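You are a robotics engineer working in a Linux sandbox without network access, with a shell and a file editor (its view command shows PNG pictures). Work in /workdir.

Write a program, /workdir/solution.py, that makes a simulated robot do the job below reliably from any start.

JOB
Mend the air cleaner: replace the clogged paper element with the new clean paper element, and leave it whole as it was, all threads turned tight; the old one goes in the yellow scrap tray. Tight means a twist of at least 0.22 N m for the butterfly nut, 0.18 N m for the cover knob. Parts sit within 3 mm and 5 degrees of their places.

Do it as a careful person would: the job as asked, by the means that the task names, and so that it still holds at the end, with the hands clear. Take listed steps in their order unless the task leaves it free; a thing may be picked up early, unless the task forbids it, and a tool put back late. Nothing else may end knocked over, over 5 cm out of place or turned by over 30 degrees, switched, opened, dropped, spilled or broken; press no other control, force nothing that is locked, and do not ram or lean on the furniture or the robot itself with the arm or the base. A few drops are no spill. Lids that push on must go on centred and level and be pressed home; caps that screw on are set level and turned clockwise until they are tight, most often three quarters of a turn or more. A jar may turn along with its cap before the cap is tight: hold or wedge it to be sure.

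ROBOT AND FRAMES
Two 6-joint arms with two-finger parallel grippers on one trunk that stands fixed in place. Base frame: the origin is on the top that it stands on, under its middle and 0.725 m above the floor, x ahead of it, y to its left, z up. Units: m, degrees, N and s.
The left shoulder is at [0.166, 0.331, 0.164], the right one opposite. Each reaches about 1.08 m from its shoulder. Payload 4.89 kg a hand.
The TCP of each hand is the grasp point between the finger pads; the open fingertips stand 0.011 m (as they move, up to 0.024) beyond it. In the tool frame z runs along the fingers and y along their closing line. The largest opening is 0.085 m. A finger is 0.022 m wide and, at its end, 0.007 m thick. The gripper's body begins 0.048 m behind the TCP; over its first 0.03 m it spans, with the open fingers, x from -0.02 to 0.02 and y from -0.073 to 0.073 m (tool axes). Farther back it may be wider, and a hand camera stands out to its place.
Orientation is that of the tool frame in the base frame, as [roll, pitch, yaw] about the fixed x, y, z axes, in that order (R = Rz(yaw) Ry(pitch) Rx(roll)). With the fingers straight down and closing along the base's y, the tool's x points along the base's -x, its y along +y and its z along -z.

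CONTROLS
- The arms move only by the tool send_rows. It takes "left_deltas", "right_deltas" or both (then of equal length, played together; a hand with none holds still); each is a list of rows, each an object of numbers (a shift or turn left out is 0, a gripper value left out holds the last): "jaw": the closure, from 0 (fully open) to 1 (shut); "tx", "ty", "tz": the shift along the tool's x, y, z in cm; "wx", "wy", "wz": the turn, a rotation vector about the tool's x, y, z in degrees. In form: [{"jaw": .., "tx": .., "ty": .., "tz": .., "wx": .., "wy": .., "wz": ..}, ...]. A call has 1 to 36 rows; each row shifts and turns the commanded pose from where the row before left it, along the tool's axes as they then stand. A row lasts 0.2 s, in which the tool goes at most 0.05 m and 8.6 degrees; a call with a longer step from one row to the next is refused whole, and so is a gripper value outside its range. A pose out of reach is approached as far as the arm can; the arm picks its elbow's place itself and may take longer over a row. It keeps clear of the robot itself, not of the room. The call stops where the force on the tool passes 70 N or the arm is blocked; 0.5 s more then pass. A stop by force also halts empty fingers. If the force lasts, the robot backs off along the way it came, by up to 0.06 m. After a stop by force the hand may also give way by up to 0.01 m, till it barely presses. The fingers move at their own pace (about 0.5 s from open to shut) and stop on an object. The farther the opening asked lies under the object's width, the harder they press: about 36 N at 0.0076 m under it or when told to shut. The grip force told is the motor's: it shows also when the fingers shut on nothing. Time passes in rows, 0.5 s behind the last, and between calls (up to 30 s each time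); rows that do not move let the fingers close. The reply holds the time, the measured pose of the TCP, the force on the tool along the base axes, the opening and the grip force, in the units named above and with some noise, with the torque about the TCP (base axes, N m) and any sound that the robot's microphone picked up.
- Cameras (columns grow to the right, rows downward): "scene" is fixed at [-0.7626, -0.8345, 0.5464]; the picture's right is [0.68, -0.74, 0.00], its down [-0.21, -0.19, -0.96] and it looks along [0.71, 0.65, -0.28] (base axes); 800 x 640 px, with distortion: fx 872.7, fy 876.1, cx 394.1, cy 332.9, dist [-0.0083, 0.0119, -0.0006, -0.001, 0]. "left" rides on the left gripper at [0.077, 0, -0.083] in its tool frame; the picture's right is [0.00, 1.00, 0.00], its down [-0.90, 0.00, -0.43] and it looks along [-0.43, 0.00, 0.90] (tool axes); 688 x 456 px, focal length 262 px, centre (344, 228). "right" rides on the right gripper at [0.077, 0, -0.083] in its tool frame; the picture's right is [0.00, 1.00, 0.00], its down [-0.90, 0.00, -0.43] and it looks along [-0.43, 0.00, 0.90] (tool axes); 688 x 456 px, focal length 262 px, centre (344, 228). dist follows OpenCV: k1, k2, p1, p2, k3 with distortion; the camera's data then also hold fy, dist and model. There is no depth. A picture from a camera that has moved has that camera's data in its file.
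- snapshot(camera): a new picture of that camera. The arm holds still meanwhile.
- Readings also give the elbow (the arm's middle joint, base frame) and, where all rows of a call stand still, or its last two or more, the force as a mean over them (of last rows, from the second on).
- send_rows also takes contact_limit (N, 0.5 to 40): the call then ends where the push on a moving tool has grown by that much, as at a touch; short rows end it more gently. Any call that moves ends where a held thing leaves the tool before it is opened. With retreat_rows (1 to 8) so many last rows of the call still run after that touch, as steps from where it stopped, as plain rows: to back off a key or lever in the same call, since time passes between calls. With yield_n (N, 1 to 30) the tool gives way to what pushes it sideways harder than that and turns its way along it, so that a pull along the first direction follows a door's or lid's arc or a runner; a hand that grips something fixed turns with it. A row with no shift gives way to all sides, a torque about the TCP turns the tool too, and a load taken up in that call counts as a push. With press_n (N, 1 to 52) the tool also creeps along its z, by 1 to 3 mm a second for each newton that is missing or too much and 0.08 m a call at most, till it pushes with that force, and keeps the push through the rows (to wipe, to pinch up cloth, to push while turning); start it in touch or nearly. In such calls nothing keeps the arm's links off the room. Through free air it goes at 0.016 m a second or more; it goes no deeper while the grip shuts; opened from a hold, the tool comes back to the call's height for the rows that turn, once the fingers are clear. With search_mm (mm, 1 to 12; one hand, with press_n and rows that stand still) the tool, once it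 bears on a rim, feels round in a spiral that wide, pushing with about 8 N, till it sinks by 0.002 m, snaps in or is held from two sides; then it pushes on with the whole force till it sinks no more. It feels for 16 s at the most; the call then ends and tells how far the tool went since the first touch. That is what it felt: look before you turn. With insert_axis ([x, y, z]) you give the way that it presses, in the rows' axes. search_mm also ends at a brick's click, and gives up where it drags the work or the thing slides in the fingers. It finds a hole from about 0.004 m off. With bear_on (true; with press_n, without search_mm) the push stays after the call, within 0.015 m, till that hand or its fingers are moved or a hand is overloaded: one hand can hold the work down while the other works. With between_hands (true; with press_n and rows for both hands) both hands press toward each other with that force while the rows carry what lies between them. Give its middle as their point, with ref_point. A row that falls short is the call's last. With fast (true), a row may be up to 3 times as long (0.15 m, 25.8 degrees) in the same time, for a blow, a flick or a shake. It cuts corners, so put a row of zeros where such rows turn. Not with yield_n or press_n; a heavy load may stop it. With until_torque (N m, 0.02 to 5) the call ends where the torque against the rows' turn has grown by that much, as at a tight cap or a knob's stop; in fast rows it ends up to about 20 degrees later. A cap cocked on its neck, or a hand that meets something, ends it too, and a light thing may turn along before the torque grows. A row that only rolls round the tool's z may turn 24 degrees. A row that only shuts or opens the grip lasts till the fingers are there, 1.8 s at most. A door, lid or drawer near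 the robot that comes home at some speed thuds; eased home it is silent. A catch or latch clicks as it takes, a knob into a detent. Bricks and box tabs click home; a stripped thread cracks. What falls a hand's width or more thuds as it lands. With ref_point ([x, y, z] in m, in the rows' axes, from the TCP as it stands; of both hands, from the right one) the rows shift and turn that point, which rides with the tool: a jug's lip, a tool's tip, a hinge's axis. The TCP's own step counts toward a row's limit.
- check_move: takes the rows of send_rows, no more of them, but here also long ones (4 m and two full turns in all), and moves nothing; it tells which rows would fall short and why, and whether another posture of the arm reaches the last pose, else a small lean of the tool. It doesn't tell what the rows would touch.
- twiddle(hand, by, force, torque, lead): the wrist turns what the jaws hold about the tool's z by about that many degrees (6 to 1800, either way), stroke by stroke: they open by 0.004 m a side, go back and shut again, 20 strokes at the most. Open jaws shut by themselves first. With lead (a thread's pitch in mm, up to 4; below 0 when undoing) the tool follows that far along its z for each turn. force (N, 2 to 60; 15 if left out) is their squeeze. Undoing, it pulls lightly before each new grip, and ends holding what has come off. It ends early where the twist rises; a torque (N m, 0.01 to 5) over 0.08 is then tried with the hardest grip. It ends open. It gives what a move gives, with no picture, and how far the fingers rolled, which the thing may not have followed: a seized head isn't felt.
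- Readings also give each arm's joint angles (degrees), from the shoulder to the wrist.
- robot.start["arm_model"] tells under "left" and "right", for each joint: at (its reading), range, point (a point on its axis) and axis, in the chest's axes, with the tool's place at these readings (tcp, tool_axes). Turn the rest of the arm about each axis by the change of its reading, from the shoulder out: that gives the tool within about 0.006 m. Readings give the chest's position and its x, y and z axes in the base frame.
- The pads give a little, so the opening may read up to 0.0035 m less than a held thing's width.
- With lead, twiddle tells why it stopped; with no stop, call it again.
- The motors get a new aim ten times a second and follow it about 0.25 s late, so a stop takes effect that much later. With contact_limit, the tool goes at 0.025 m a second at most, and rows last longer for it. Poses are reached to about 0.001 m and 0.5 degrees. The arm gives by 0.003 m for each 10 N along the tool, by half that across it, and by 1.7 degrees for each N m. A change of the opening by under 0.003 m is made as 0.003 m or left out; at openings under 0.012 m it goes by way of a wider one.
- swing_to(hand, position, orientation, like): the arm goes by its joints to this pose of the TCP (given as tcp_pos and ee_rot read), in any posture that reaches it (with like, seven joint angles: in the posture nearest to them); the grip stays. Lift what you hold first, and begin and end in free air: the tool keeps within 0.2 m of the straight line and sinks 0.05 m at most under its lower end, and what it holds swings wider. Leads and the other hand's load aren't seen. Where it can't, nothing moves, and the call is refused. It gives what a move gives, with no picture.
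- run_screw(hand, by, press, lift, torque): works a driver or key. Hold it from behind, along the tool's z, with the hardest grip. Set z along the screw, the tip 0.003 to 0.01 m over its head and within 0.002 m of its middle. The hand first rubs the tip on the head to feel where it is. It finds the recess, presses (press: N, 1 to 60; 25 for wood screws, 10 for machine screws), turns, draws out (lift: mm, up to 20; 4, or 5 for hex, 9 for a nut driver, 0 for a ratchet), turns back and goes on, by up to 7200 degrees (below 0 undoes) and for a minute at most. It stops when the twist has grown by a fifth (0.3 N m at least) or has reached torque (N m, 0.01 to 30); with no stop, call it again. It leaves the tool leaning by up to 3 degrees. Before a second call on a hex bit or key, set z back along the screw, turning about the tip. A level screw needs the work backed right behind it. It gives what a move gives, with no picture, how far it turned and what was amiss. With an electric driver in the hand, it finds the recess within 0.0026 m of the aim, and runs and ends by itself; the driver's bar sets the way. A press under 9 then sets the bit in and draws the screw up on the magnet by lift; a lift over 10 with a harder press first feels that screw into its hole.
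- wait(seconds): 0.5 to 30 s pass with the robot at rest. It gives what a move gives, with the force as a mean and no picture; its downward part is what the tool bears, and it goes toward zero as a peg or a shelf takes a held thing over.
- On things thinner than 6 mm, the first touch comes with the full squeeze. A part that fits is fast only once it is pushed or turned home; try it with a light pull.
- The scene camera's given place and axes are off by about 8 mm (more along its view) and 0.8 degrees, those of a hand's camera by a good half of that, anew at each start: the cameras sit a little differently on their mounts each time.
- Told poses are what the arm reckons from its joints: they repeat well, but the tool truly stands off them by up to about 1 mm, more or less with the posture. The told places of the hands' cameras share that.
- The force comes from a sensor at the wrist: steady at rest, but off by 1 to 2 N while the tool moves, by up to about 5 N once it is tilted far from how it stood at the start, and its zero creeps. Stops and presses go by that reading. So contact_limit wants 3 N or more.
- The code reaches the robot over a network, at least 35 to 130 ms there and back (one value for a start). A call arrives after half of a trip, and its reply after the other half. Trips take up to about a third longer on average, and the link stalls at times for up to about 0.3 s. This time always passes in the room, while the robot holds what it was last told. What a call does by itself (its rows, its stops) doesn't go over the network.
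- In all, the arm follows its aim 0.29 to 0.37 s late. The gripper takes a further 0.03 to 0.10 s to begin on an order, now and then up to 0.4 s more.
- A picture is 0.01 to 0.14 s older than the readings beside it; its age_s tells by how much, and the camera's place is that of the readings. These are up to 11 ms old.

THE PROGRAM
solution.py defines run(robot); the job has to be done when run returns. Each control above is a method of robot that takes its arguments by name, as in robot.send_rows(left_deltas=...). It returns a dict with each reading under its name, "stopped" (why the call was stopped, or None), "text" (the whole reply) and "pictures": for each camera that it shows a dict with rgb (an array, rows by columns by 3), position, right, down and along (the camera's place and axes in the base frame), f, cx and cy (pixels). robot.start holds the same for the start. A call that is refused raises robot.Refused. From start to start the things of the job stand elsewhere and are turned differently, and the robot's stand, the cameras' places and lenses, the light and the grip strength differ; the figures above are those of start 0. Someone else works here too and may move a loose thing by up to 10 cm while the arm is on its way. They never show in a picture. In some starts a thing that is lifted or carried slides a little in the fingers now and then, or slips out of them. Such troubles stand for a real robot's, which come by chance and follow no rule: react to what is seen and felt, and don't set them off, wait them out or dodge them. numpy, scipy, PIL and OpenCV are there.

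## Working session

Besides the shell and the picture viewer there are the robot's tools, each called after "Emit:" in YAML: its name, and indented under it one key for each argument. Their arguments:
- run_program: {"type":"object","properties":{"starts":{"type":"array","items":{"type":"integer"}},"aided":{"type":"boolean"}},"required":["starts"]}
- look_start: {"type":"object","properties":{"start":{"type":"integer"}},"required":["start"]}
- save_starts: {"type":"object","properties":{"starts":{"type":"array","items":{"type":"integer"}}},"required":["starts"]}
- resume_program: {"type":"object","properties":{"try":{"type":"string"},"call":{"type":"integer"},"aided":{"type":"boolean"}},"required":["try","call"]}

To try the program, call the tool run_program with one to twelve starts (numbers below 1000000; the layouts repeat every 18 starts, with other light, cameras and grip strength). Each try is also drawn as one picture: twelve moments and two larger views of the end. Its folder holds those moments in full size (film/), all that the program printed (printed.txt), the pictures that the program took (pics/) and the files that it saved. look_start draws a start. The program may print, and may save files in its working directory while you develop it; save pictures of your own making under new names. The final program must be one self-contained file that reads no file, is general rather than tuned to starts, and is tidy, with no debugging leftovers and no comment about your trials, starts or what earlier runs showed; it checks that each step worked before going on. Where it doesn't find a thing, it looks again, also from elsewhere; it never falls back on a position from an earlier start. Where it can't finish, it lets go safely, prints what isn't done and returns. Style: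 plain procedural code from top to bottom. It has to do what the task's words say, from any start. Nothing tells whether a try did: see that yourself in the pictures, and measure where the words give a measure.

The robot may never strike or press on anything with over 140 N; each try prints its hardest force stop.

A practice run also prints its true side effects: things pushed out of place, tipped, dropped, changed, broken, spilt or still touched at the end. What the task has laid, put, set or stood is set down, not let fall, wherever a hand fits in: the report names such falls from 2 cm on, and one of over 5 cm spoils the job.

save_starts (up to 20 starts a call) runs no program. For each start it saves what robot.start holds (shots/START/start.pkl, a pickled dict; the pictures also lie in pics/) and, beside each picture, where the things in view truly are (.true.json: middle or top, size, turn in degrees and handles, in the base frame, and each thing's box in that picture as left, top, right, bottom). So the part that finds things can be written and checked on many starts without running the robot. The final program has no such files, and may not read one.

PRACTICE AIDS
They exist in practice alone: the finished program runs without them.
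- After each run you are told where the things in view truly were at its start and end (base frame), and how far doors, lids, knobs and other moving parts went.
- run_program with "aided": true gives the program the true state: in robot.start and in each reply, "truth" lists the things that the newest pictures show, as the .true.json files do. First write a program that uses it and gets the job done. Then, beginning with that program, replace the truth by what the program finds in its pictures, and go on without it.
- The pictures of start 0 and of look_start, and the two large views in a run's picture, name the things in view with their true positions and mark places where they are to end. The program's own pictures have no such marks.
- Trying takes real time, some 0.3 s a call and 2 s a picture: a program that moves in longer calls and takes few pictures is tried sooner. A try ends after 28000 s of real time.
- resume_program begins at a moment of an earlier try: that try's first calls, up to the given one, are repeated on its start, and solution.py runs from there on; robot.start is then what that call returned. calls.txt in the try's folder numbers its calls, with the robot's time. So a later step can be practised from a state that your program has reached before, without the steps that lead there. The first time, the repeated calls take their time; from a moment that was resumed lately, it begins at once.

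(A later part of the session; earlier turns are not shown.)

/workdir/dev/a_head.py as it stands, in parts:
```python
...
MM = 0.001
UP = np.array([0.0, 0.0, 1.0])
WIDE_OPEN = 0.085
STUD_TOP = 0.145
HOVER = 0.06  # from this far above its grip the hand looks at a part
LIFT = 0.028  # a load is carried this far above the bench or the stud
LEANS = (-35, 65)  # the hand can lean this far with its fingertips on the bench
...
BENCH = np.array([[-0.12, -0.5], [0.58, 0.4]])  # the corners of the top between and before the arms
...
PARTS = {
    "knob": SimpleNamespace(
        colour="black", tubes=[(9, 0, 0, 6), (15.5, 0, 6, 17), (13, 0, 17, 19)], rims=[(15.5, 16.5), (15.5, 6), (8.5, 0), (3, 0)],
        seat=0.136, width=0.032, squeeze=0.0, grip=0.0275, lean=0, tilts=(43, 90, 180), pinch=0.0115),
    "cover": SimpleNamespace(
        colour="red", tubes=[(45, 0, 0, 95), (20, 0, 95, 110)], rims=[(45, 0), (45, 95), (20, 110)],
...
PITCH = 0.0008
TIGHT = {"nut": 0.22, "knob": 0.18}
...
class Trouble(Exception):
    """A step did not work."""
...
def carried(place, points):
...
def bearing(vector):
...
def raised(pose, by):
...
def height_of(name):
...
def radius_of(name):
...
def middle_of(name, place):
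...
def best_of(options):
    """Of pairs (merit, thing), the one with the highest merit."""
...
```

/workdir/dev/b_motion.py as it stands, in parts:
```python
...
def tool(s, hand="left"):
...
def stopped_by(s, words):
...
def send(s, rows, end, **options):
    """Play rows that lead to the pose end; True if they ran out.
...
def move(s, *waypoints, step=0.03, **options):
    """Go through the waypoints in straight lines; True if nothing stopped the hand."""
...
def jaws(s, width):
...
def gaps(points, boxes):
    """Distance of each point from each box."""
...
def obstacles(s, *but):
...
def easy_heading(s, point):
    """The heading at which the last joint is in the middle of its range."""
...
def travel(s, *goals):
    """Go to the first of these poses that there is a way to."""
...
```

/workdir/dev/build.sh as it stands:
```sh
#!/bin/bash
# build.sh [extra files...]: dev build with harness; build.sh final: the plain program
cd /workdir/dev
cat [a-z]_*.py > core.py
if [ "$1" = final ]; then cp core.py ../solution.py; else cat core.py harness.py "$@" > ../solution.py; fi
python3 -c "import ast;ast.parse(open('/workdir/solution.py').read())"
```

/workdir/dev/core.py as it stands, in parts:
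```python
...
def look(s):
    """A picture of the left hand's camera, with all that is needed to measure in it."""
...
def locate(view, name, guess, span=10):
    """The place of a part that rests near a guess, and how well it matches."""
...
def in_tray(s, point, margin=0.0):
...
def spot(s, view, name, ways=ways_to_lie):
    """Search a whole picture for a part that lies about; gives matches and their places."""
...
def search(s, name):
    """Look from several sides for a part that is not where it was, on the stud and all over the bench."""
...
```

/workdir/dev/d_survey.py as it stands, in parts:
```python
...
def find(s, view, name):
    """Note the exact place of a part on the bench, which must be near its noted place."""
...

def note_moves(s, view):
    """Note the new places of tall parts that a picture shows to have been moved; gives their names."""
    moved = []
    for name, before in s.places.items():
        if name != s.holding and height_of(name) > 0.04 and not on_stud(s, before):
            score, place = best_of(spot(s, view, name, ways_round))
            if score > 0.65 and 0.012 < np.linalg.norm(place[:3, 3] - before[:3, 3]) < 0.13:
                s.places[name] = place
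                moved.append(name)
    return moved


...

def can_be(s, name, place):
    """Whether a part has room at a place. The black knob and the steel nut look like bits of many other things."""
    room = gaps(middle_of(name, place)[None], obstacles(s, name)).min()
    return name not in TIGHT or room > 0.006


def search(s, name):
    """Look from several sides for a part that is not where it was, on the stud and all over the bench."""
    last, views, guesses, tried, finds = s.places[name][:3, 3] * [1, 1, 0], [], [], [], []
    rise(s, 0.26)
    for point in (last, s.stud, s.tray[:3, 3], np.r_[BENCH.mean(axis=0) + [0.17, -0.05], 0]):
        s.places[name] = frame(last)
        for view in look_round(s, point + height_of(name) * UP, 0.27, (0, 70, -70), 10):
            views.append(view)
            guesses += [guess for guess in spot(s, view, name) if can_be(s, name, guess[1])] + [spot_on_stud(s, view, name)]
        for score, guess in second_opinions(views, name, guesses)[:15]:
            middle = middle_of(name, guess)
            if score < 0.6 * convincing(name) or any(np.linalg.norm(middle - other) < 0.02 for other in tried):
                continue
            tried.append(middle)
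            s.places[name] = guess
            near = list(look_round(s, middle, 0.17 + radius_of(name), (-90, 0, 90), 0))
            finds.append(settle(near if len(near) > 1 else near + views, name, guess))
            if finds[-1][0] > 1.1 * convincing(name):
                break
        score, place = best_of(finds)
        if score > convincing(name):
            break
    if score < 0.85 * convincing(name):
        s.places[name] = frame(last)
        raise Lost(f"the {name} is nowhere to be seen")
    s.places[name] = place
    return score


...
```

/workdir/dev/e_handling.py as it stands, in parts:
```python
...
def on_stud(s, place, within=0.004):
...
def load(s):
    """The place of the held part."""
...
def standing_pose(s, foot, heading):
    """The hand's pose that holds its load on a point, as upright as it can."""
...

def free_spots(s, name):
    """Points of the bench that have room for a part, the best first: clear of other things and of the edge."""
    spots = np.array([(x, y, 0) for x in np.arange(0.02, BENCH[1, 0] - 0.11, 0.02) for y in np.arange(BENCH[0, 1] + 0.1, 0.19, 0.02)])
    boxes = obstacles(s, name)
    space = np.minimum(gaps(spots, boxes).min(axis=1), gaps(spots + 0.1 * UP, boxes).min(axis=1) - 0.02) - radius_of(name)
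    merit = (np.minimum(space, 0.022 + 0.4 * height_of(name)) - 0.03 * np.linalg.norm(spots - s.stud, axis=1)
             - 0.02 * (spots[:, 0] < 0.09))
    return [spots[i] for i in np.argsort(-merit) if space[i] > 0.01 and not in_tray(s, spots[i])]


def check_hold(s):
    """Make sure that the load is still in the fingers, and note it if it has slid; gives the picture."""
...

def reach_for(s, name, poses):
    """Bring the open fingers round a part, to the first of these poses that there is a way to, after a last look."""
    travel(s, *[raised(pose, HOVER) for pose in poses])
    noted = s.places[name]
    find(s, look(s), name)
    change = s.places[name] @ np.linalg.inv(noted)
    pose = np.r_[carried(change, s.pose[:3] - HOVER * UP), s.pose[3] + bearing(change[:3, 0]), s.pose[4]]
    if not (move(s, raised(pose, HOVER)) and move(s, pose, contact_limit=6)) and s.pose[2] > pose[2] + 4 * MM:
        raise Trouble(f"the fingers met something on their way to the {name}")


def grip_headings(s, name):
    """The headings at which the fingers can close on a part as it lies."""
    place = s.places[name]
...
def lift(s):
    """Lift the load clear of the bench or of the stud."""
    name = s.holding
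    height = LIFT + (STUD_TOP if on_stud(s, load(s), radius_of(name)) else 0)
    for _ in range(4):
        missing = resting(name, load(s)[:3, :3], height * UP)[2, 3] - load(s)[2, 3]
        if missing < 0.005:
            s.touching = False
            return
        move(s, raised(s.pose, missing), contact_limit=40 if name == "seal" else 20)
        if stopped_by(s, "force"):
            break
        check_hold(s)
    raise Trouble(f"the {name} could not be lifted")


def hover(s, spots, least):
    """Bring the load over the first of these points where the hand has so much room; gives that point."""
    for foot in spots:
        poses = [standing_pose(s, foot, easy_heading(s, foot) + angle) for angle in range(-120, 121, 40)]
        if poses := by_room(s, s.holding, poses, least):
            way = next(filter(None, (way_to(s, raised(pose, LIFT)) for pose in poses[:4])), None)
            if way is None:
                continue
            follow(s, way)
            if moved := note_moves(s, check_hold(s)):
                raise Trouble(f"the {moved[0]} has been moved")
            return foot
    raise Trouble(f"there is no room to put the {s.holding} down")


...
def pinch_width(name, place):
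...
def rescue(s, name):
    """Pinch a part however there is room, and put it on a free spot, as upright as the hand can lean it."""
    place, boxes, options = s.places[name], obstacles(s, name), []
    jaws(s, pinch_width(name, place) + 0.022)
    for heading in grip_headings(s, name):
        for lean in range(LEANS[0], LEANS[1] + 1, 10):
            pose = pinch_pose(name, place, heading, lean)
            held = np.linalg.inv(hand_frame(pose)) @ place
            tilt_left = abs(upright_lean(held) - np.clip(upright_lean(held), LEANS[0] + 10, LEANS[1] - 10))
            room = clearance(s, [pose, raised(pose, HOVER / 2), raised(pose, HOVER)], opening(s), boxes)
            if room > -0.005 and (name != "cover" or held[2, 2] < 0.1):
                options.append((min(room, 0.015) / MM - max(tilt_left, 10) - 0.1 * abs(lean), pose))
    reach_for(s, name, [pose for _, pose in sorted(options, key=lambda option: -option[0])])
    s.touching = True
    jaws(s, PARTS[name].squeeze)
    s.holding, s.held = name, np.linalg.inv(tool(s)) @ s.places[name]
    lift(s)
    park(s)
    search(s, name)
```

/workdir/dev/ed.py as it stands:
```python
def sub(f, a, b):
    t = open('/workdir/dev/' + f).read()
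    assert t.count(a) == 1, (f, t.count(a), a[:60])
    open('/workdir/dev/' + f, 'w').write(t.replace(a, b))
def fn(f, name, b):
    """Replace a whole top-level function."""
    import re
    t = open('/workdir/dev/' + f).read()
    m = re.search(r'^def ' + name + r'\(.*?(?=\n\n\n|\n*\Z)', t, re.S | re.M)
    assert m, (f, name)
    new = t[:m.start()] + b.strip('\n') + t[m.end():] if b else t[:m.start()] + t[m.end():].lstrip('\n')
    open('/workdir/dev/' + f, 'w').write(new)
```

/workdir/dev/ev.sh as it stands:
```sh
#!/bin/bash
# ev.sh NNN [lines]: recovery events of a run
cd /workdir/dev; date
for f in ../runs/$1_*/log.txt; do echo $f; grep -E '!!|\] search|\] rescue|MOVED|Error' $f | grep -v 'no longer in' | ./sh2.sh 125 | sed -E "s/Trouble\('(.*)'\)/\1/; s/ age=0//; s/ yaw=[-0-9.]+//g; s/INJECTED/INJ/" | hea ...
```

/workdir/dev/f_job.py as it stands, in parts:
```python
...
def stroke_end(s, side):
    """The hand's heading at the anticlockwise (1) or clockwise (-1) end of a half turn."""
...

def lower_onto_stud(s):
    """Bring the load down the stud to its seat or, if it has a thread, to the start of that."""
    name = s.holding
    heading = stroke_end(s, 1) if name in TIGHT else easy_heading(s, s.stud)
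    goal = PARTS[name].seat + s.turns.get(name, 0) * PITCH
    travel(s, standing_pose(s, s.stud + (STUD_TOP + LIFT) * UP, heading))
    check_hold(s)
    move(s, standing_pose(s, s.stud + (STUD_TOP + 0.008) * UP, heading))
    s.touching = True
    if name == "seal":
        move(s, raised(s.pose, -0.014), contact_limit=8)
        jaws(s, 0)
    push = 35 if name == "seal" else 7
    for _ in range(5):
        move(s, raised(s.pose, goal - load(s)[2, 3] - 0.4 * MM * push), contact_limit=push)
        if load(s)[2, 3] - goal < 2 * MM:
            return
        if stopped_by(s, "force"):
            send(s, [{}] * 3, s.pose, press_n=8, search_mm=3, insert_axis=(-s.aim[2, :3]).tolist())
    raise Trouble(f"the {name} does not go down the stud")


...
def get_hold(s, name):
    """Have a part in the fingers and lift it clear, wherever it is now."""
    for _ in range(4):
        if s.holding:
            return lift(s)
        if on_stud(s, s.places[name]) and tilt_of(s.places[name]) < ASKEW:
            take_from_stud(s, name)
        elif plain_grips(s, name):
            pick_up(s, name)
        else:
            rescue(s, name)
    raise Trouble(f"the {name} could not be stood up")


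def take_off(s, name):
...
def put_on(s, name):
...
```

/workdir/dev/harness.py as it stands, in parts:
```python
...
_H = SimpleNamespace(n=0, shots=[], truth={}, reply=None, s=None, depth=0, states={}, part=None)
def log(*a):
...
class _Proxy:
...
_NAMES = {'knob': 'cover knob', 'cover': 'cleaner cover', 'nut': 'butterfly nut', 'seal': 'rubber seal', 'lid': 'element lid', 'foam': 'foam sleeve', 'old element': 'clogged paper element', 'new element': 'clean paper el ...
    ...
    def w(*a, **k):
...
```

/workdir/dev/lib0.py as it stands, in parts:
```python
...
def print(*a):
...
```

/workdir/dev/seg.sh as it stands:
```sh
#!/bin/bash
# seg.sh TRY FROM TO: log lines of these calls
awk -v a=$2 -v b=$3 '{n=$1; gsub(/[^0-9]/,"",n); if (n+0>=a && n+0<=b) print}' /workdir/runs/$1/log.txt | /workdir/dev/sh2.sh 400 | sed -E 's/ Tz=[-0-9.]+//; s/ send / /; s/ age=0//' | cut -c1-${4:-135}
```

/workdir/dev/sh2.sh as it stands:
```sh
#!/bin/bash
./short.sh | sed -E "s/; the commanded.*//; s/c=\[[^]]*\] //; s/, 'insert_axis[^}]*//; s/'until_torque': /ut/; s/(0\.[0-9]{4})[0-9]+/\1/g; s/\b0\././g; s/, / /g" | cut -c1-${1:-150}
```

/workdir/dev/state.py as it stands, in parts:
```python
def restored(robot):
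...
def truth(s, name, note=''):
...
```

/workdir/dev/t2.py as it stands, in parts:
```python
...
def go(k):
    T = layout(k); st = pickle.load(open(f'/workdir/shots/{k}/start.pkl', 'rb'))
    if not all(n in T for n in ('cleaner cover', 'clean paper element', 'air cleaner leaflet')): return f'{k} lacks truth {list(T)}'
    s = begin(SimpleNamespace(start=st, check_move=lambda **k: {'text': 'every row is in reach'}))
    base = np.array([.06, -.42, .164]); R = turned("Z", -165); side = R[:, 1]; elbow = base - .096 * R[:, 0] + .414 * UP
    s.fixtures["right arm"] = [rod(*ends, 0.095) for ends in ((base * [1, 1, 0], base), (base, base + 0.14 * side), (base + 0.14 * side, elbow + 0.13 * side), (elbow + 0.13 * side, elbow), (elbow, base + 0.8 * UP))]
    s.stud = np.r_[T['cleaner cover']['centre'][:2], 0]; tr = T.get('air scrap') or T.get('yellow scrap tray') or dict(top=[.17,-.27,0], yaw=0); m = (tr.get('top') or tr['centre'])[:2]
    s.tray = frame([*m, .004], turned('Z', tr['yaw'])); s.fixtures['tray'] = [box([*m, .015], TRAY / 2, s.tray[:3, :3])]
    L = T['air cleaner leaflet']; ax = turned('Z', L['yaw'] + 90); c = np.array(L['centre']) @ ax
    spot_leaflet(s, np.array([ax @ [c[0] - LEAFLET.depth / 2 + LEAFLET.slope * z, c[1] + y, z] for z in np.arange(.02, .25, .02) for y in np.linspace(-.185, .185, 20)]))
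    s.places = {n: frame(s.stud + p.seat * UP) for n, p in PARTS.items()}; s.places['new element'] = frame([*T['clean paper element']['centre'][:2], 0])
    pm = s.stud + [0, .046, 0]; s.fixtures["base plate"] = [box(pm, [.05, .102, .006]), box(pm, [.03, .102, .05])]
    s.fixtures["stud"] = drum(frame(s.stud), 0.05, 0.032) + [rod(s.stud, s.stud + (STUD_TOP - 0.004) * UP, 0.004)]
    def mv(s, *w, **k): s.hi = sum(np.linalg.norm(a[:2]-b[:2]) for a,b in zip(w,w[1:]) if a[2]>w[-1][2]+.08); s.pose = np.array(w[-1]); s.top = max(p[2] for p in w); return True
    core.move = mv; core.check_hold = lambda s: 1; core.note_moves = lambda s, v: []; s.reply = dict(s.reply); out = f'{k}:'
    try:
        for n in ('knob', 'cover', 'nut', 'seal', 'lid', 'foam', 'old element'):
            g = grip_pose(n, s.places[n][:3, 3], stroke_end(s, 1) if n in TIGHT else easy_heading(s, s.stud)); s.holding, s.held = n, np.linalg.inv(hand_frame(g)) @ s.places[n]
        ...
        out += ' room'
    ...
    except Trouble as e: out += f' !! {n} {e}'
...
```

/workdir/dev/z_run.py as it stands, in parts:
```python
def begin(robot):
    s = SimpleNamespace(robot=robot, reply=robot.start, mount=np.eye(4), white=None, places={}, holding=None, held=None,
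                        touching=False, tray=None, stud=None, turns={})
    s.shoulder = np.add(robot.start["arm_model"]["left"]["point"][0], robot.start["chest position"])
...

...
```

View /tmp/m.png

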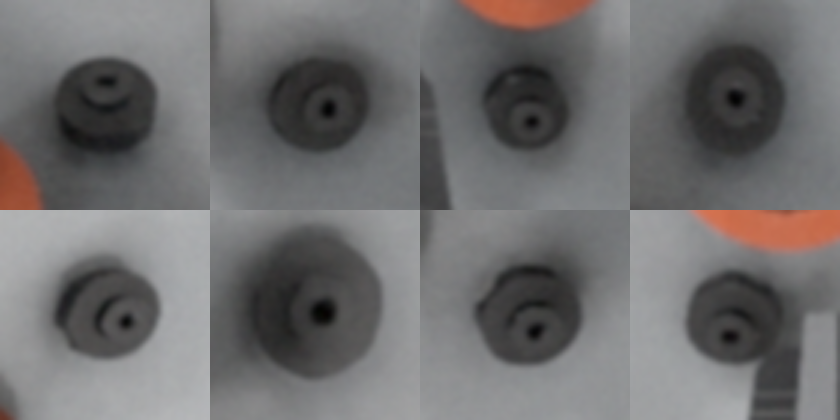

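```bash
cd /workdir/dev; cat > /tmp/e.py <<'E'
import sys; sys.path.insert(0,'/workdir/dev')
from ed import *
sub('a_head.py', "STUD_TOP = 0.145\n", "STUD_TOP = 0.145\nSTUD_STEP = 0.11  # below this the stud is thicker\n")
fn('d_survey.py', 'can_be', '''
def can_be(s, name, place):
    """Whether a part has room at a place. The small ones look like bits of many other things."""
    room = gaps(middle_of(name, place)[None], obstacles(s, name, "unknown")).min()
    return room > {"knob": 0.006, "nut": 0.006, "seal": 0.002}.get(name, -1)
''')
sub('d_survey.py', """            views.append(view)
            guesses += [guess""", """            views.append(view)
            note_moves(s, view, name)
            guesses += [guess""")
fn('d_survey.py', 'note_moves', '''
def note_moves(s, view, but):
    """Note the new places of other tall parts that a picture shows to have been moved; gives their names."""
    moved = []
    for name, before in s.places.items():
        if name != but and height_of(name) > 0.04 and not on_stud(s, before):
            score, place = best_of(spot(s, view, name, ways_round))
            shift = np.linalg.norm(place[:3, 3] - before[:3, 3]) if score > 0.65 else 0
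            if 0.012 < shift < 0.13 and locate(view, name, before, 3)[0] < 0.5:
                s.places[name] = place
                moved.append(name)
    return moved
''')
sub('e_handling.py', "note_moves(s, check_hold(s))", "note_moves(s, check_hold(s), s.holding)")
sub('f_job.py', "note_moves(s, view)", "note_moves(s, view, name)")
fn('e_handling.py', 'free_spots', '''
def free_spots(s, name):
    """Points of the bench that have room for a part, the best first: clear of other things, near, and easy to reach."""
    spots = np.mgrid[0.02:BENCH[1, 0] - 0.11:0.02, BENCH[0, 1] + 0.1:0.19:0.02, 0:1].reshape(3, -1).T
    boxes = obstacles(s, name)
    space = np.minimum(gaps(spots, boxes).min(axis=1), gaps(spots + 0.1 * UP, boxes).min(axis=1) - 0.02) - radius_of(name)
    stretch = np.maximum(np.linalg.norm(spots - s.shoulder, axis=1) - 0.72, 0)
    merit = (np.minimum(space, 0.022 + 0.4 * height_of(name)) - 0.03 * np.linalg.norm(spots - s.stud, axis=1)
             - 0.02 * (spots[:, 0] < 0.09) - 0.3 * stretch)
    return [spots[i] for i in np.argsort(-merit) if space[i] > 0.01 and not in_tray(s, spots[i])]
''')
fn('e_handling.py', 'reach_for', '''
def reach_for(s, name, poses):
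    """After a last look, bring the open fingers round a part, to the first pose that is in reach and has not failed."""
    poses = sorted(poses, key=lambda pose: sum((np.abs(pose - other) < [0.02, 0.02, 0.02, 25, 15]).all() for other in s.failed))
    travel(s, *[raised(pose, HOVER) for pose in poses])
    noted = s.places[name]
    find(s, look(s), name)
    change = s.places[name] @ np.linalg.inv(noted)
    pose = np.r_[carried(change, s.pose[:3] - HOVER * UP), s.pose[3] + bearing(change[:3, 0]), s.pose[4]]
    if not (move(s, raised(pose, HOVER)) and move(s, pose, contact_limit=6)) and s.pose[2] > pose[2] + 4 * MM:
        s.failed.append(pose)
        raise Trouble(f"the fingers met something on their way to the {name}")
''')
sub('z_run.py', "turns={})", "turns={}, failed=[])")
sub('e_handling.py', """            if room > -0.005 and (name != "cover" or held[2, 2] < 0.1):
                options.append((min(room, 0.015) / MM - max(tilt_left, 10) - 0.1 * abs(lean), pose))""",
"""            if room > -0.02 and (name != "cover" or held[2, 2] < 0.1):
                options.append((min(10 * room, room, 0.015) / MM - max(tilt_left, 10) - 0.1 * abs(lean), pose))""")
sub('e_handling.py', "jaws(s, pinch_width(name, place) + 0.022)", "jaws(s, pinch_width(name, place) + 0.014)")
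fn('f_job.py', 'lower_onto_stud', '''
def push_seal_down(s):
    """The seal drags on the stud and catches on its step unless it is centred, so the hand gives way to its sideways push."""
    unloaded, drag = np.array(s.reply["left_ft_force"]), 22
    move(s, raised(s.pose, -0.014), contact_limit=8)
    jaws(s, 0)
    for _ in range(45):
        push, foot = s.reply["left_ft_force"] - unloaded, load(s)[2, 3]
        if foot > STUD_STEP + 4 * MM:
            drag = np.clip(push[2], 5, 24)
        blocked = push[2] > drag + 4
        if blocked and foot < PARTS["seal"].seat + 3 * MM:
            return
        if not move(s, s.pose + np.r_[0.15 * push[:2], 3 if blocked else -3, 0, 0] * MM):
            break
    raise Trouble("the seal does not go down the stud")


def lower_onto_stud(s):
    """Bring the load down the stud to its seat or, if it has a thread, to the start of that."""
    name = s.holding
    heading = stroke_end(s, 1) if name in TIGHT else easy_heading(s, s.stud)
    goal = PARTS[name].seat + s.turns.get(name, 0) * PITCH
    travel(s, standing_pose(s, s.stud + (STUD_TOP + LIFT) * UP, heading))
    check_hold(s)
    move(s, standing_pose(s, s.stud + (STUD_TOP + 0.008) * UP, heading))
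    s.touching = True
    if name == "seal":
        return push_seal_down(s)
    for _ in range(5):
        move(s, raised(s.pose, goal - load(s)[2, 3] - 3 * MM), contact_limit=7)
        if load(s)[2, 3] - goal < 2 * MM:
            return
        if stopped_by(s, "force"):
            send(s, [{}] * 3, s.pose, press_n=8, search_mm=3, insert_axis=(-s.aim[2, :3]).tolist())
    raise Trouble(f"the {name} does not go down the stud")
''')
sub('f_job.py', """    if s.holding:
        take_off(s, name)""", """    if s.holding or on_stud(s, s.places[name]):
        take_off(s, name)""")
sub('f_job.py', """    for _ in range(4):
        if s.holding:
            return lift(s)""", """    for _ in range(7):
        if s.holding:
            return lift(s)""")
E
python3 /tmp/e.py; sed -i 's/core.note_moves = lambda s, v: \[\]/core.note_moves = lambda *a: []/' t2.py; ./build.sh; time python3 t2.py
```

```text
0: kn(16,-2)h18 co(38,-14)h15 nu(12,12)h5 se(18,14)h20 li(28,-26)h22 fo(2,-18)h25 ol(18,-17)h22 room 29 36 43 24 24 34 15
1: kn(14,10)h11 co(34,-16)h18 nu(16,4)h9 se(20,10)h18 li(16,-4)h20 fo(10,-12)h26 ol(17,-27)h376s room 26 35 29 29 23 37 21
2: kn(18,6)h11 co(40,-16)h23 nu(18,14)h7 se(22,10)h15 li(26,16)h22 fo(24,-2)h22 ol(22,-27)h21 room 28 36 28 16 26 43 20
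3: kn(14,12)h8 co(42,-10)h16 nu(16,6)h9 se(16,0)h18 li(12,-10)h23 fo(32,-22)h27 ol(17,-27)h377s room 31 39 24 19 23 48 15
4: kn(14,12)h8 co(38,-12)h15 nu(20,12)h18 se(18,8)h12 li(26,-4)h24 fo(32,-26)h26 ol(20,-18)h23 room 25 30 24 15 25 34 15
5: kn(16,2)h11 co(42,-12)h34 nu(22,16)h23 se(22,6)h7 li(10,-12)h25 fo(10,-24)h32 ol(23,-16)h19 room 25 28 27 25 26 35 25
6: kn(16,4)h11 co(40,-16)h21 nu(18,12)h7 se(20,8)h9 li(26,12)h11 fo(24,-4)h23 ol(22,-27)h26 room 26 32 29 14 21 37 18
7: kn(32,-18)h29 co(42,-8)h33 nu(46,12)h447s se(28,-22)h25 li(46,4)h456s fo(22,-8)h24 ol(17,-27)h376s room 25 40 24 14 14 24 21
8: kn(16,4)h11 co(38,-12)h49 nu(18,12)h7 se(20,8)h9 li(12,-10)h20 fo(22,18)h13 ol(22,-27)h21 room 24 28 24 14 21 38 18
9: kn(18,6)h11 co(40,-18)h28 nu(18,14)h7 se(22,10)h15 li(22,-2)h21 fo(10,-14)h23 ol(22,-27)h9 room 24 29 56 16 26 36 20
10: kn(18,6)h8 co(24,18)h12 nu(24,6)h14 se(22,0)h19 li(10,-12)h25 fo(26,-8)h27 ol(22,-27)h9 room 29 56 31 28 16 113 20
11: kn(14,12)h8 co(30,-10)h25 nu(14,-6)h22 se(20,14)h18 li(10,-12)h25 fo(44,-6)h10 ol(17,-27)h377s room 28 24 31 25 16 38 15
12 lacks truth ['clean paper element', 'cleaner cover', 'cover knob', 'air scrap']
13: kn(12,10)h12 co(36,-14)h17 nu(18,14)h16 se(16,6)h18 li(16,-2)h24 fo(24,-8)h30 ol(17,-22)h28 room 27 27 15 25 28 34 23
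14: kn(10,-10)h22 co(38,-14)h445s nu(30,-22)h32 se(46,4)h458s li(46,-4)h476s fo(44,16)h425s ol(17,-27)h376s room 30 36 24 14 14 45 14
15: kn(18,14)h10 co(32,-8)h11 nu(16,-4)h26 se(24,16)h12 li(30,-22)h27 fo(46,-10)h52 ol(17,-22)h28 room 38 21 26 28 28 55 42
16: kn(14,6)h8 co(34,-22)h31 nu(14,-6)h22 se(10,-10)h23 li(18,-12)h27 fo(2,-16)h405s ol(17,-27)h376s room 25 40 28 16 19 36 13
17: kn(14,12)h8 co(36,-22)h36 nu(16,0)h18 se(20,14)h18 li(12,-10)h23 fo(22,-14)h23 ol(17,-27)h377s room 31 28 24 29 19 34 15
real	3m54.732s
user	7m22.749s
sys	0m8.885s
```

```bash
cd /workdir/dev; ./build.sh; grep -c inject ../solution.py
```

```text
1
```

Emit:
run_program:
  starts: [33,24,27,34,35,25]

```text
start 33: the program ran to its end; ended at 1213 s after 680 calls; force stops 1, the hardest at 70 N; side effects: none; picture: runs/024_start33/film.png
truly, at the start (base frame, m): clean paper element middle [0.167, 0.057, 0.026], turned -140.0 degrees; cleaner cover middle [0.02, 0.17, 0.081], turned -90.0 degrees; cover knob middle [0.02, 0.17, 0.146], turned -90.0 degrees; air scrap top [0.17, -0.22, 0.004], turned -90.0 degrees; air cleaner leaflet middle [0.388, 0.288, 0.133], turned -92.0 degrees; yellow scrap tray middle [0.17, -0.22, 0.015], turned -90.0 degrees
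truly, at the end (base frame, m): cleaner cover middle [0.02, 0.169, 0.081], turned -90.0 degrees; cover knob middle [0.02, 0.17, 0.146], turned -23.0 degrees; clogged paper element middle [0.171, -0.22, 0.03], turned -52.0 degrees; air scrap top [0.17, -0.22, 0.004], turned -90.0 degrees; air cleaner leaflet middle [0.388, 0.288, 0.133], turned -92.0 degrees
The air cleaner is mended.

start 24: the program ran to its end; ended at 1299 s after 740 calls; force stops 0; side effects: none; picture: runs/024_start24/film.png
truly, at the start (base frame, m): clean paper element middle [0.136, -0.1, 0.026], turned 109.0 degrees; cleaner cover middle [0.07, 0.12, 0.081], turned -90.0 degrees; cover knob middle [0.07, 0.12, 0.146], turned -90.0 degrees; air scrap top [0.22, -0.27, 0.004], turned -90.0 degrees; air cleaner leaflet middle [0.442, 0.204, 0.133], turned -97.0 degrees
truly, at the end (base frame, m): cleaner cover middle [0.069, 0.12, 0.081], turned -90.0 degrees; cover knob middle [0.07, 0.12, 0.146], turned -112.0 degrees; clogged paper element middle [0.221, -0.27, 0.03], turned -55.0 degrees; air scrap top [0.22, -0.27, 0.004], turned -90.0 degrees; air cleaner leaflet middle [0.442, 0.204, 0.133], turned -97.0 degrees
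Trouble: the seal is no longer in the fingers
Trouble: the seal is no longer in the fingers
Trouble: the foam does not go down the stud
The air cleaner is mended.

start 27: the program ran to its end; ended at 1352 s after 816 calls; force stops 0; side effects: none; picture: runs/024_start27/film.png
truly, at the start (base frame, m): clean paper element middle [0.122, -0.025, 0.026], turned -77.0 degrees; cleaner cover middle [0.07, 0.12, 0.081], turned -90.0 degrees; cover knob middle [0.07, 0.12, 0.146], turned -90.0 degrees; air cleaner leaflet middle [0.418, 0.177, 0.133], turned -91.0 degrees
truly, at the end (base frame, m): cleaner cover middle [0.07, 0.12, 0.081], turned -90.0 degrees; cover knob middle [0.07, 0.12, 0.146], turned 169.0 degrees; clogged paper element middle [0.221, -0.269, 0.03], turned -56.0 degrees; air cleaner leaflet middle [0.418, 0.177, 0.133], turned -91.0 degrees
Trouble: the seal is no longer in the fingers
Trouble: the seal does not go down the stud
Trouble: the seal does not go down the stud
The air cleaner is mended.

start 34: the program ran to its end; ended at 1267 s after 665 calls; force stops 0; side effects: none; picture: runs/024_start34/film.png
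truly, at the start (base frame, m): clean paper element middle [0.128, 0.15, 0.026], turned -6.0 degrees; cleaner cover middle [0.02, 0.12, 0.081], turned -90.0 degrees; cover knob middle [0.02, 0.12, 0.146], turned -90.0 degrees
truly, at the end (base frame, m): clean paper element middle [0.02, 0.121, 0.052], turned -45.0 degrees; foam sleeve middle [0.02, 0.12, 0.053], turned -83.0 degrees; element lid middle [0.021, 0.12, 0.085], turned -87.0 degrees; rubber seal middle [0.02, 0.12, 0.096], turned -109.0 degrees; cleaner cover middle [0.361, -0.22, 0.055], turned -72.0 degrees; butterfly nut middle [0.085, 0.071, 0.008], turned 144.0 degrees; cover knob middle [0.139, 0.059, 0.01], turned 158.0 degrees; clogged paper element middle [0.171, -0.272, 0.03], turned -45.0 degrees; air scrap top [0.17, -0.27, 0.004], turned -90.0 degrees; air cleaner leaflet middle [0.334, 0.141, 0.133], turned -101.0 degrees
Trouble: the lid is no longer in the fingers
Trouble: the nut is no longer in the fingers
Trouble: there is no clear way for the hand
Trouble: there is no clear way for the hand
Trouble: there is no clear way for the hand
Trouble: there is no clear way for the hand
Trouble: there is no clear way for the hand
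Trouble: there is no clear way for the hand
Trouble: there is no clear way for the hand
Trouble: there is no clear way for the hand
Trouble: there is no clear way for the hand
Stopped: gave up on the nut.
Not done: put on the nut, put on the cover, put on the knob

start 35: the program ran to its end; ended at 1215 s after 668 calls; force stops 0; side effects: none; picture: runs/024_start35/film.png
truly, at the start (base frame, m): clean paper element middle [0.212, 0.065, 0.026], turned 179.0 degrees; cleaner cover middle [0.02, 0.12, 0.081], turned -90.0 degrees; cover knob middle [0.02, 0.12, 0.146], turned -90.0 degrees; air cleaner leaflet middle [0.407, 0.135, 0.133], turned -103.0 degrees
truly, at the end (base frame, m): cleaner cover middle [0.021, 0.12, 0.081], turned -89.0 degrees; cover knob middle [0.02, 0.12, 0.146], turned -122.0 degrees; clogged paper element middle [0.154, -0.124, 0.03], turned -85.0 degrees; air scrap top [0.153, -0.124, 0.004], turned -1.0 degrees; yellow scrap tray middle [0.153, -0.124, 0.015], turned -1.0 degrees; air cleaner leaflet middle [0.407, 0.135, 0.133], turned -103.0 degrees
Trouble: the foam is not where it should be
The air cleaner is mended.

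start 25: the program ran to its end; ended at 1207 s after 641 calls; force stops 0; side effects: none; picture: runs/024_start25/film.png
truly, at the start (base frame, m): clean paper element middle [0.102, -0.09, 0.026], turned 180.0 degrees; cleaner cover middle [0.02, 0.12, 0.081], turned -90.0 degrees; cover knob middle [0.02, 0.12, 0.146], turned -90.0 degrees; air scrap top [0.17, -0.27, 0.004], turned -90.0 degrees; air cleaner leaflet middle [0.238, 0.238, 0.133], turned -93.0 degrees
truly, at the end (base frame, m): cleaner cover middle [0.02, 0.12, 0.081], turned -105.0 degrees; cover knob middle [0.02, 0.12, 0.146], turned -114.0 degrees; clogged paper element middle [0.169, -0.272, 0.03], turned -46.0 degrees; air cleaner leaflet middle [0.238, 0.238, 0.133], turned -93.0 degrees
The air cleaner is mended.
```

```bash
cd /workdir/dev
./ev.sh 024 8 | cut -c1-110; grep -n 'force on the tool\|70' ../runs/024_start33/log.txt | grep STOP | grep -v 'as at a touch\|grew\|grown' | cut -c1-330 | head -5
```

```text
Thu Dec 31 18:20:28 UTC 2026
../runs/024_start24/log.txt
[302] search seal -> .6214 tilt=2.9
[334] search seal -> .7938 tilt=1.9
[448] !! lower_onto_stud None: the foam does not go down the stud
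../runs/024_start25/log.txt
../runs/024_start27/log.txt
[433] search seal -> .772 tilt=2.4
[493] !! lower_onto_stud None: the seal does not go down the stud
[564] !! lower_onto_stud None: the seal does not go down the stud
../runs/024_start33/log.txt
[588] search knob -> .7114 tilt=.9
[588] rescue knob -> tilt=.9
../runs/024_start34/log.txt
[414] search lid -> .7405 tilt=.6
[503] search nut -> .5213 tilt=89.9
[504] !! rescue nut: there is no clear way for the hand
[523] search nut -> .5773 tilt=92.1
[524] !! rescue nut: there is no clear way for the hand
[543] search nut -> .5542 tilt=92.4
[544] !! rescue nut: there is no clear way for the hand
[563] search nut -> .5215 tilt=93.4
../runs/024_start35/log.txt
[368] !! find foam: the foam is not where it should be
[387] search foam -> .8491 tilt=.6
123:    .133 t=216.8 send {'contact_limit': 5} p=[0.1619, 0.1406, 0.0275] y=96.6 F=[0.0, -0.2, 0.7] Tz=-0.01 o=0.0304 g=33.2 STOP the force on the tool changed by as much as was asked; the c 
258:    .269 t=429.3 send {'contact_limit': 5} p=[0.2192, 0.1602, 0.0261] y=-172.5 F=[0.3, 0.2, 0.7] Tz=0.0 o=0.0156 g=33.8 STOP the force on the tool changed by as much as was asked; the c 
286:    .298 t=473.0 jaw 0.0000  p=[0.0196, 0.1695, 0.1062] y=112.5 F=[2.1, 0.8, 0.5] Tz=-0.01 o=0.0268 g=33.9 STOP the force on the tool passed its limit at 70 N (the readings 
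344:    .360 t=590.9 send {'contact_limit': 7} p=[0.0208, 0.1688, 0.0735] y=112.8 F=[1.0, 2.1, 3.3] Tz=0.16 o=0.0568 g=16.4 STOP the force on the tool changed by as much as was asked; the c 
363:    .379 t=625.9 send {'contact_limit': 7} p=[0.021, 0.1689, 0.1121] y=112.6 F=[1.6, 1.6, 1.2] Tz=0.16 o=0.0704 g=15.6 STOP the force on the tool changed by as much as was asked; the c 
```

```bash
cd /workdir/dev; ./seg.sh 024_start33 294 303 110; sed -n 298p ../runs/024_start33/calls.txt; echo; ./seg.sh 024_start24 430 448 130; echo;  ./seg.sh 024_start27 442 470 100 | sed -E 's/ y=[-0-9.]+//'
```

```text
[294] sits_at lid -> -.0002 tilt=.0 yaw=-0
 .296 p=[.0207 .1695 .1655] y=113.0 F=[-.1 .2 .8] o=.0524 g=.1 
 .297 {cl6} p=[.0205 .1693 .1067] y=113.0 F=[.1 -.1 .9] o=.0524 g=.1 
 .298 jaw .0000 p=[.0196 .1695 .1062] y=112.5 F=[2.1 .8 .5] o=.0268 g=33.9 STOP the force on the tool passed i
 .299 wait p=[.0196 .1696 .1062] y=112.5 F=[2.2 .7 .9] o=.0268 g=33.4 
 .300 {cl20} p=[.0194 .1697 .2017] y=112.5 F=[.3 .3 -.5] o=.0268 g=34.3 
[301] check_hold lid -> .6486 tilt=.3 yaw=-0 held=[-.3 .8 28.2]
 .303 p=[.1601 -.0597 .0557] y=-162.2 F=[-.2 .4 .2] o=.0268 g=33.7 
298 473.0 s send_rows

 .430 p=[.2587 -.1007 .0987] y=109.5 F=[.0 .2 -.1] o=.0853 g=.0 
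 .431 {cl6} p=[.2588 -.1005 .0394] y=109.5 F=[-.6 .1 -1.1] o=.0853 g=.1 
 .432 jaw .0650 p=[.2588 -.1009 .0394] y=109.6 F=[-.4 -.8 .6] o=.0632 g=1.9 
 .433 {cl20} p=[.2589 -.1011 .0668] y=109.6 F=[.0 .7 -.9] o=.0632 g=1.3 
[434] check_hold foam -> .8027 tilt=.0 yaw=-33 held=[-22.3 .1 32.5]
 .436 p=[.0699 .1191 .2122] y=118.4 F=[-.3 -.2 -.5] o=.0632 g=1.9 
[437] check_hold foam -> .797 tilt=.2 yaw=-24 held=[-22.3 .1 32.5]
 .438 p=[.0695 .1195 .1919] y=118.4 F=[.1 -.2 -.1] o=.0632 g=1.5 
 .439 {cl7} p=[.0704 .1193 .1046] y=118.4 F=[.1 .2 -.2] o=.0664 g=8.9 STOP the held thing left the tool
[440] check_hold foam -> .4327 tilt=.7 yaw=-25 held=[-19.5 .4 29.3]
 .441 {cl7} p=[.0705 .119 .0911] y=118.4 F=[.2 -.2 -.6] o=.0696 g=19.3 STOP touch
 .442 {'press_n': 8 'search_mm': 3} p=[.0702 .1212 .0829] y=119.5 F=[-.4 -.5 2.2] o=.0696 g=19.5 STOP sank [': [-.0003 .0022 -.005
 .443 {cl7} p=[.0699 .1213 .0829] y=119.4 F=[-.5 -1.4 -.8] o=.0696 g=18.9 STOP touch
 .444 {'press_n': 8 'search_mm': 3} p=[.0703 .1186 .0754] y=123.0 F=[.6 .8 5.8] o=.0696 g=18.2 [': [-.0001 -.0018 -.0059]']
 .445 {cl7} p=[.0705 .1186 .075] y=123.0 F=[.1 -.1 -.9] o=.0696 g=18.5 STOP touch
 .446 {'press_n': 8 'search_mm': 3} p=[.0691 .1217 .0684] y=123.8 F=[-.2 .5 2.3] o=.0693 g=17.7 STOP sank [': [-.0013 .0027 -.0046
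 .447 {cl7} p=[.0695 .1208 .0673] y=123.8 F=[-.1 .0 -.7] o=.0693 g=17.5 STOP touch
 .448 {'press_n': 8 'search_mm': 3} p=[.0719 .1192 .0619] y=123.6 F=[-1.1 -.4 .4] o=.0693 g=17.2 STOP sank [': [.002 -.0009 -.0043
[448] !! lower_onto_stud None: Trouble('the foam does not go down the stud')

[442] check_hold seal -> .5713 tilt=.0 yaw=0 held=[-.1 . 25.3]
 .444 p=[.0716 .1188 .1984] F=[.9 .8 .6] o=.0207 g=10.8 
[445] check_hold seal -> .5786 tilt=.1 yaw=-51 held=[-.1 . 25.3]
 .446 p=[.0713 .1193 .1784] F=[.5 -.3 .1] o=.0207 g=10.6 
 .447 {cl8} p=[.0714 .1195 .1647] F=[.0 -.3 .9] o=.0219 g=12.5 
 .448 jaw .0000 p=[.0714 .1195 .1646] F=[.2 -.5 1.1] o=.0219 g=27.8 
 .449 p=[.0712 .1194 .1615] F=[-.1 .2 .0] o=.0219 g=27.7 
 .450 p=[.0711 .1191 .1586] F=[.1 .2 .5] o=.0219 g=28.5 
 .451 p=[.0711 .1192 .1554] F=[.5 .5 .5] o=.0219 g=28.3 
 .452 p=[.0712 .119 .1522] F=[.4 .2 .7] o=.0219 g=28.7 
 .453 p=[.0712 .1192 .1493] F=[.7 -.4 .2] o=.0219 g=28.2 
 .454 p=[.0711 .1193 .1464] F=[.4 -.3 .1] o=.0219 g=28.4 
 .455 p=[.0709 .1194 .1433] F=[.3 .5 -.1] o=.0219 g=28.5 
 .456 p=[.0712 .1194 .1407] F=[.5 -.1 .8] o=.0219 g=28.3 
 .457 p=[.071 .1194 .1376] F=[.4 .3 1.0] o=.0219 g=28.0 
 .458 p=[.0713 .1191 .1355] F=[.4 .7 4.8] o=.0219 g=28.4 
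 .459 p=[.0718 .1191 .1339] F=[-2.5 -1.1 8.4] o=.0219 g=28.3 
 .460 p=[.0711 .1192 .1322] F=[.9 -.4 10.2] o=.0219 g=27.9 
 .461 p=[.0711 .1192 .1322] F=[2.2 -2.7 3.1] o=.0219 g=28.5 
 .462 p=[.0712 .1191 .1321] F=[-.2 1.8 9.8] o=.0219 g=28.2 
 .463 p=[.0711 .1192 .1321] F=[2.0 -2.2 3.7] o=.0219 g=28.4 
 .464 p=[.0712 .1191 .132] F=[.0 1.6 9.8] o=.0219 g=27.9 
 .465 p=[.0711 .1192 .132] F=[2.7 -3.3 .9] o=.0219 g=28.2 
 .466 p=[.0712 .1191 .1319] F=[.1 1.6 10.1] o=.0219 g=28.1 
 .467 p=[.0713 .1191 .1319] F=[-2.0 -2.7 1.9] o=.0219 g=28.0 
 .468 p=[.0712 .1191 .1318] F=[-.2 1.6 9.9] o=.0219 g=28.7 
 .469 p=[.0712 .1191 .1318] F=[2.8 -3.3 .9] o=.0219 g=28.4 
 .470 p=[.0712 .119 .1318] F=[-.2 1.4 9.9] o=.0219 g=28.4 
```

```bash
cd /workdir/dev; cat > sealz.py <<'E'
import sys, re, glob
for f in sorted(glob.glob(f'/workdir/runs/{sys.argv[1]}*/log.txt')):
    L = open(f).read().split('\n')
    for i, l in enumerate(L):
        if "'contact_limit': 8}" in l:
            out = []
            for m in L[i:i + 25]:
                g = re.search(r'p=\[(.*?)\].*F=\[(.*?)\].* o=(\S+)', m)
                if not g: break
                p, F = eval(g[1]), eval(g[2]); out.append(f'{p[2]*1000-25.6:.0f}:{F[2]:.0f}' + (f'({F[0]:.0f},{F[1]:.0f})' if abs(F[0]) + abs(F[1]) > 3.5 else ''))
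            print(f.split('/')[3], l.split()[0], re.search(r' o=(\S+)', L[i + 2])[1], ' '.join(out))
E
python3 sealz.py 024; grep -h 'seal.*true tilt=1[0-9][0-9]\|foam.*true tilt=1[0-9][0-9]' ../runs/*/log.txt | head -3 | cut -c1-150
```

```text
024_start24 .515 0.0188 143:-4 143:-3 143:5 143:12 141:13 138:13 135:14 132:13 129:14 126:13 123:14 120:14 117:14 114:13 111:14 108:13 105:13 102:14 99:14 96:14 93:14 90:15 90:25(-1,5)
024_start25 .416 0.0213 144:-2 144:-2(-1,-4) 144:6 144:14(-2,3) 143:16 139:16 137:16 133:16 130:16 127:16 125:16 122:16 118:16 115:15 113:16 110:16(-2,-2) 107:16 103:16 100:16 98:16 95:16 92:16(-2,-2) 91:24
024_start27 .447 0.0219 139:1 139:1 136:0 133:0 130:0 127:1 124:0 121:0 118:-0 115:1 112:1 110:5 108:8(-2,-1) 107:10 107:3(2,-3) 106:10 106:4(2,-2) 106:10 106:1(3,-3) 106:10 106:2(-2,-3) 106:10 106:1(3,-3) 106:10 106:1
024_start27 .518 0.0216 142:-4 142:-3 142:6 142:10(-1,3) 139:11 136:11(-3,2) 132:11 129:11 127:10 123:11 120:10 117:10 115:10 112:10 108:10 106:10(3,-1) 103:12 103:20(-1,4) 103:11(3,-1) 103:20(-0,4) 103:10(-0,-4) 103:19(-0,4) 102:10(3,-2) 102:20(-1,4) 102:11(-0,-4)
024_start27 .589 0.0213 142:-4 142:-6 142:4 142:11(-1,3) 138:11 135:10 132:11(-1,3) 129:11 127:11 123:10 120:11 117:11 114:10 112:10 108:10 105:11 102:11 99:12(-1,3) 96:10 93:10 90:12 90:5(4,-5) 88:25(-2,4)
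024_start33 .419 0.022 140:0 140:1 136:1 134:0 130:1 127:1 126:7 125:9(-1,3) 122:10 119:10(-0,3) 117:10 113:10 110:10 108:10 105:10 101:11 99:11 95:11 93:10 91:13 91:26(-0,6)
024_start34 .447 0.0216 142:-1 142:-2 142:6 140:9 137:9 134:8 131:8 128:8 126:8 122:8 119:8 117:8 114:8 110:9 107:8 104:8 101:8 99:8 96:8 92:8 91:13(-3,1)
024_start35 .441 0.0213 144:-1 144:-2 144:6 144:13 142:17 140:16 137:16 133:16 130:16(2,-2) 127:16 124:15 122:16 119:17 116:16 112:16 109:16 106:17 103:16 100:16 98:16 95:16 92:16 90:21
```

```bash
cd /workdir/dev; ./seg.sh 024_start27 535 538 100; python3 mkstate.py 024_start27 537; cat > x2.py <<'E'
def experiment(robot):
    s = restored(robot); s.touching = True; s.holding = 'seal'
    def tell(tag):
        x = _H.truth[_NAMES['seal']]
        log(f"X {tag} tcp={np.round(tool(s)[:3,3]*1000-[0,0,25.6],1)} true={np.round(np.array(x['centre'])*1000-[0,0,4.5],1)} tilt={x['tilt']} yaw={x['yaw']} size={x['size']} F={s.reply['left_ft_force']} T={s.reply['left_ft_torque']}")
    look(s); tell('start'); log('X', _H.truth.get('element lid'))
    for k in range(3):
        base = s.pose.copy()
        move(s, *[base + [1.5*MM*np.cos(a), 1.5*MM*np.sin(a), 0, 10*(-1)**i, 0] for i, a in enumerate(np.arange(9)*np.pi/4)], base); tell('wiggle')
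        move(s, raised(s.pose, -1*MM)); tell('down')
E
./build.sh state.py x2.py
```

```text
 .535 p=[.0708 .1194 .1287] y=118.9 F=[-.6 4.0 19.9] o=.0216 g=28.3 
 .536 p=[.0707 .1195 .1286] y=118.9 F=[2.8 -1.2 10.8] o=.0216 g=27.7 
 .537 p=[.0707 .1194 .1285] y=118.9 F=[-.3 3.9 19.5] o=.0216 g=27.4 
 .538 p=[.0708 .1195 .1284] y=118.9 F=[-.4 -3.6 10.5] o=.0216 g=28.3 
(494, 'put_on', 'seal')
```

Emit:
resume_program:
  try: "024_start27"
  call: 537
  aided: true

```text
start 27: the program ran to its end; ended at 870 s after 7 calls; force stops 0; side effects: air seal is still touched; picture: runs/025_start27/film.png
truly, at the start (base frame, m): clean paper element middle [0.122, -0.025, 0.026], turned -77.0 degrees; cleaner cover middle [0.07, 0.12, 0.081], turned -90.0 degrees; cover knob middle [0.07, 0.12, 0.146], turned -90.0 degrees; air cleaner leaflet middle [0.418, 0.177, 0.133], turned -91.0 degrees
truly, at the end (base frame, m): foam sleeve middle [0.07, 0.12, 0.053], turned -94.0 degrees; element lid middle [0.071, 0.12, 0.085], turned -77.0 degrees; rubber seal middle [0.07, 0.12, 0.1], turned -9.0 degrees; cleaner cover middle [0.401, -0.178, 0.055], turned -78.0 degrees; butterfly nut middle [0.179, 0.141, 0.009], turned 176.0 degrees; cover knob middle [0.181, 0.06, 0.01], turned 81.0 degrees; clogged paper element middle [0.221, -0.269, 0.03], turned -56.0 degrees; air cleaner leaflet middle [0.418, 0.177, 0.133], turned -91.0 degrees; yellow scrap tray middle [0.22, -0.27, 0.015], turned -90.0 degrees
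```

```bash
cd /workdir/dev; grep '^X\|Error' ../runs/025_start27/log.txt | sed -E 's/ +/ /g; s/\[ /[/g' | cut -c3-220
```

```text
start tcp=[70.5 119.3 102.9] true=[70. 120. 104.5] tilt=11 yaw=-8.0 size=[0.022, 0.022, 0.009] F=[-0.3, 3.9, 19.5] T=[-0.04, 0.02, 0.05]
{'name': 'element lid', 'centre': [0.071, 0.12, 0.085], 'size': [0.066, 0.066, 0.013], 'yaw': -77.0, 'tilt': 0, 'foot_top_z': [0.078, 0.091], 'n': 538}
wiggle tcp=[70.7 119.4 97.4] true=[70. 120. 98.5] tilt=7 yaw=-8.0 size=[0.022, 0.022, 0.009] F=[1.1, -1.5, 4.7] T=[0.0, 0.02, 0.05]
down tcp=[70.7 119.5 97.4] true=[70. 120. 98.5] tilt=7 yaw=-8.0 size=[0.022, 0.022, 0.009] F=[1.4, -0.4, 7.9] T=[0.06, 0.07, 0.02]
wiggle tcp=[70.8 119.4 95.3] true=[70. 120. 97.5] tilt=7 yaw=-9.0 size=[0.022, 0.022, 0.009] F=[1.3, -2.3, 2.2] T=[-0.07, 0.04, 0.05]
down tcp=[70.8 119.4 95.3] true=[70. 120. 97.5] tilt=7 yaw=-9.0 size=[0.022, 0.022, 0.009] F=[1.1, -0.9, 5.4] T=[-0.07, 0.03, 0.04]
wiggle tcp=[70.7 119.6 94. ] true=[70. 120. 95.5] tilt=7 yaw=-9.0 size=[0.022, 0.022, 0.009] F=[2.9, -3.2, -0.7] T=[-0.09, 0.06, 0.03]
down tcp=[70.7 119.6 94. ] true=[70. 120. 95.5] tilt=7 yaw=-9.0 size=[0.022, 0.022, 0.009] F=[2.3, -2.2, 2.3] T=[-0.06, 0.06, 0.01]
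```

```bash
cd /workdir/dev; cat > /tmp/e.py <<'E'
import sys; sys.path.insert(0,'/workdir/dev')
from ed import *
fn('f_job.py', 'push_seal_down', '''
def wiggle_down(s, by):
    """Go down a little while circling and twisting to and fro."""
    circle = [[np.cos(i * np.pi / 4) * 1.5 * MM, np.sin(i * np.pi / 4) * 1.5 * MM, -by * i / 8, 7 * (-1) ** i, 0] for i in range(8)]
    return move(s, *(s.pose + circle), raised(s.pose, -by))


def push_seal_down(s):
    """The seal drags on the stud and catches on its step, so it is wiggled down the last stretch."""
    move(s, raised(s.pose, -0.014), contact_limit=8)
    jaws(s, 0)
    move(s, raised(s.pose, STUD_STEP + 2 * MM - load(s)[2, 3]), contact_limit=30)
    for _ in range(20):
        if not wiggle_down(s, 2.5 * MM) or s.reply["left_ft_force"][2] > 16:
            break
    if load(s)[2, 3] > PARTS["seal"].seat + 3 * MM:
        raise Trouble("the seal does not go down the stud")
''')
E
python3 /tmp/e.py; python3 mkstate.py 022_start15 272; cat > x2.py <<'E'
def experiment(robot):
    global wiggle_down
    s = restored(robot); stud = s.stud.copy(); w = wiggle_down; out = []
    def tell():
        x = _H.truth[_NAMES['seal']]; out.append(f"{load(s)[2,3]*1000:.0f}/{x['centre'][2]*1000-4.5:.0f}/t{x['tilt']}/{s.reply['left_ft_force'][2]:.0f}N")
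    def wiggle_down(s, by):
        if not out: tell()
        r = w(s, by); tell(); return r
    for d in ((0,0),(1,0),(0,-1),(-1,1)):
        s.stud = stud; take_off(s, 'seal'); s.stud = stud + np.r_[d, 0] * MM
        try: put_on(s, 'seal')
        except Trouble as e: out.append(str(e))
        log('X', d, *out, _H.truth[_NAMES['seal']]['centre'], _H.truth[_NAMES['seal']]['tilt']); out.clear()
E
./build.sh state.py x2.py
```

```text
(272, 'take_off', 'seal')
```

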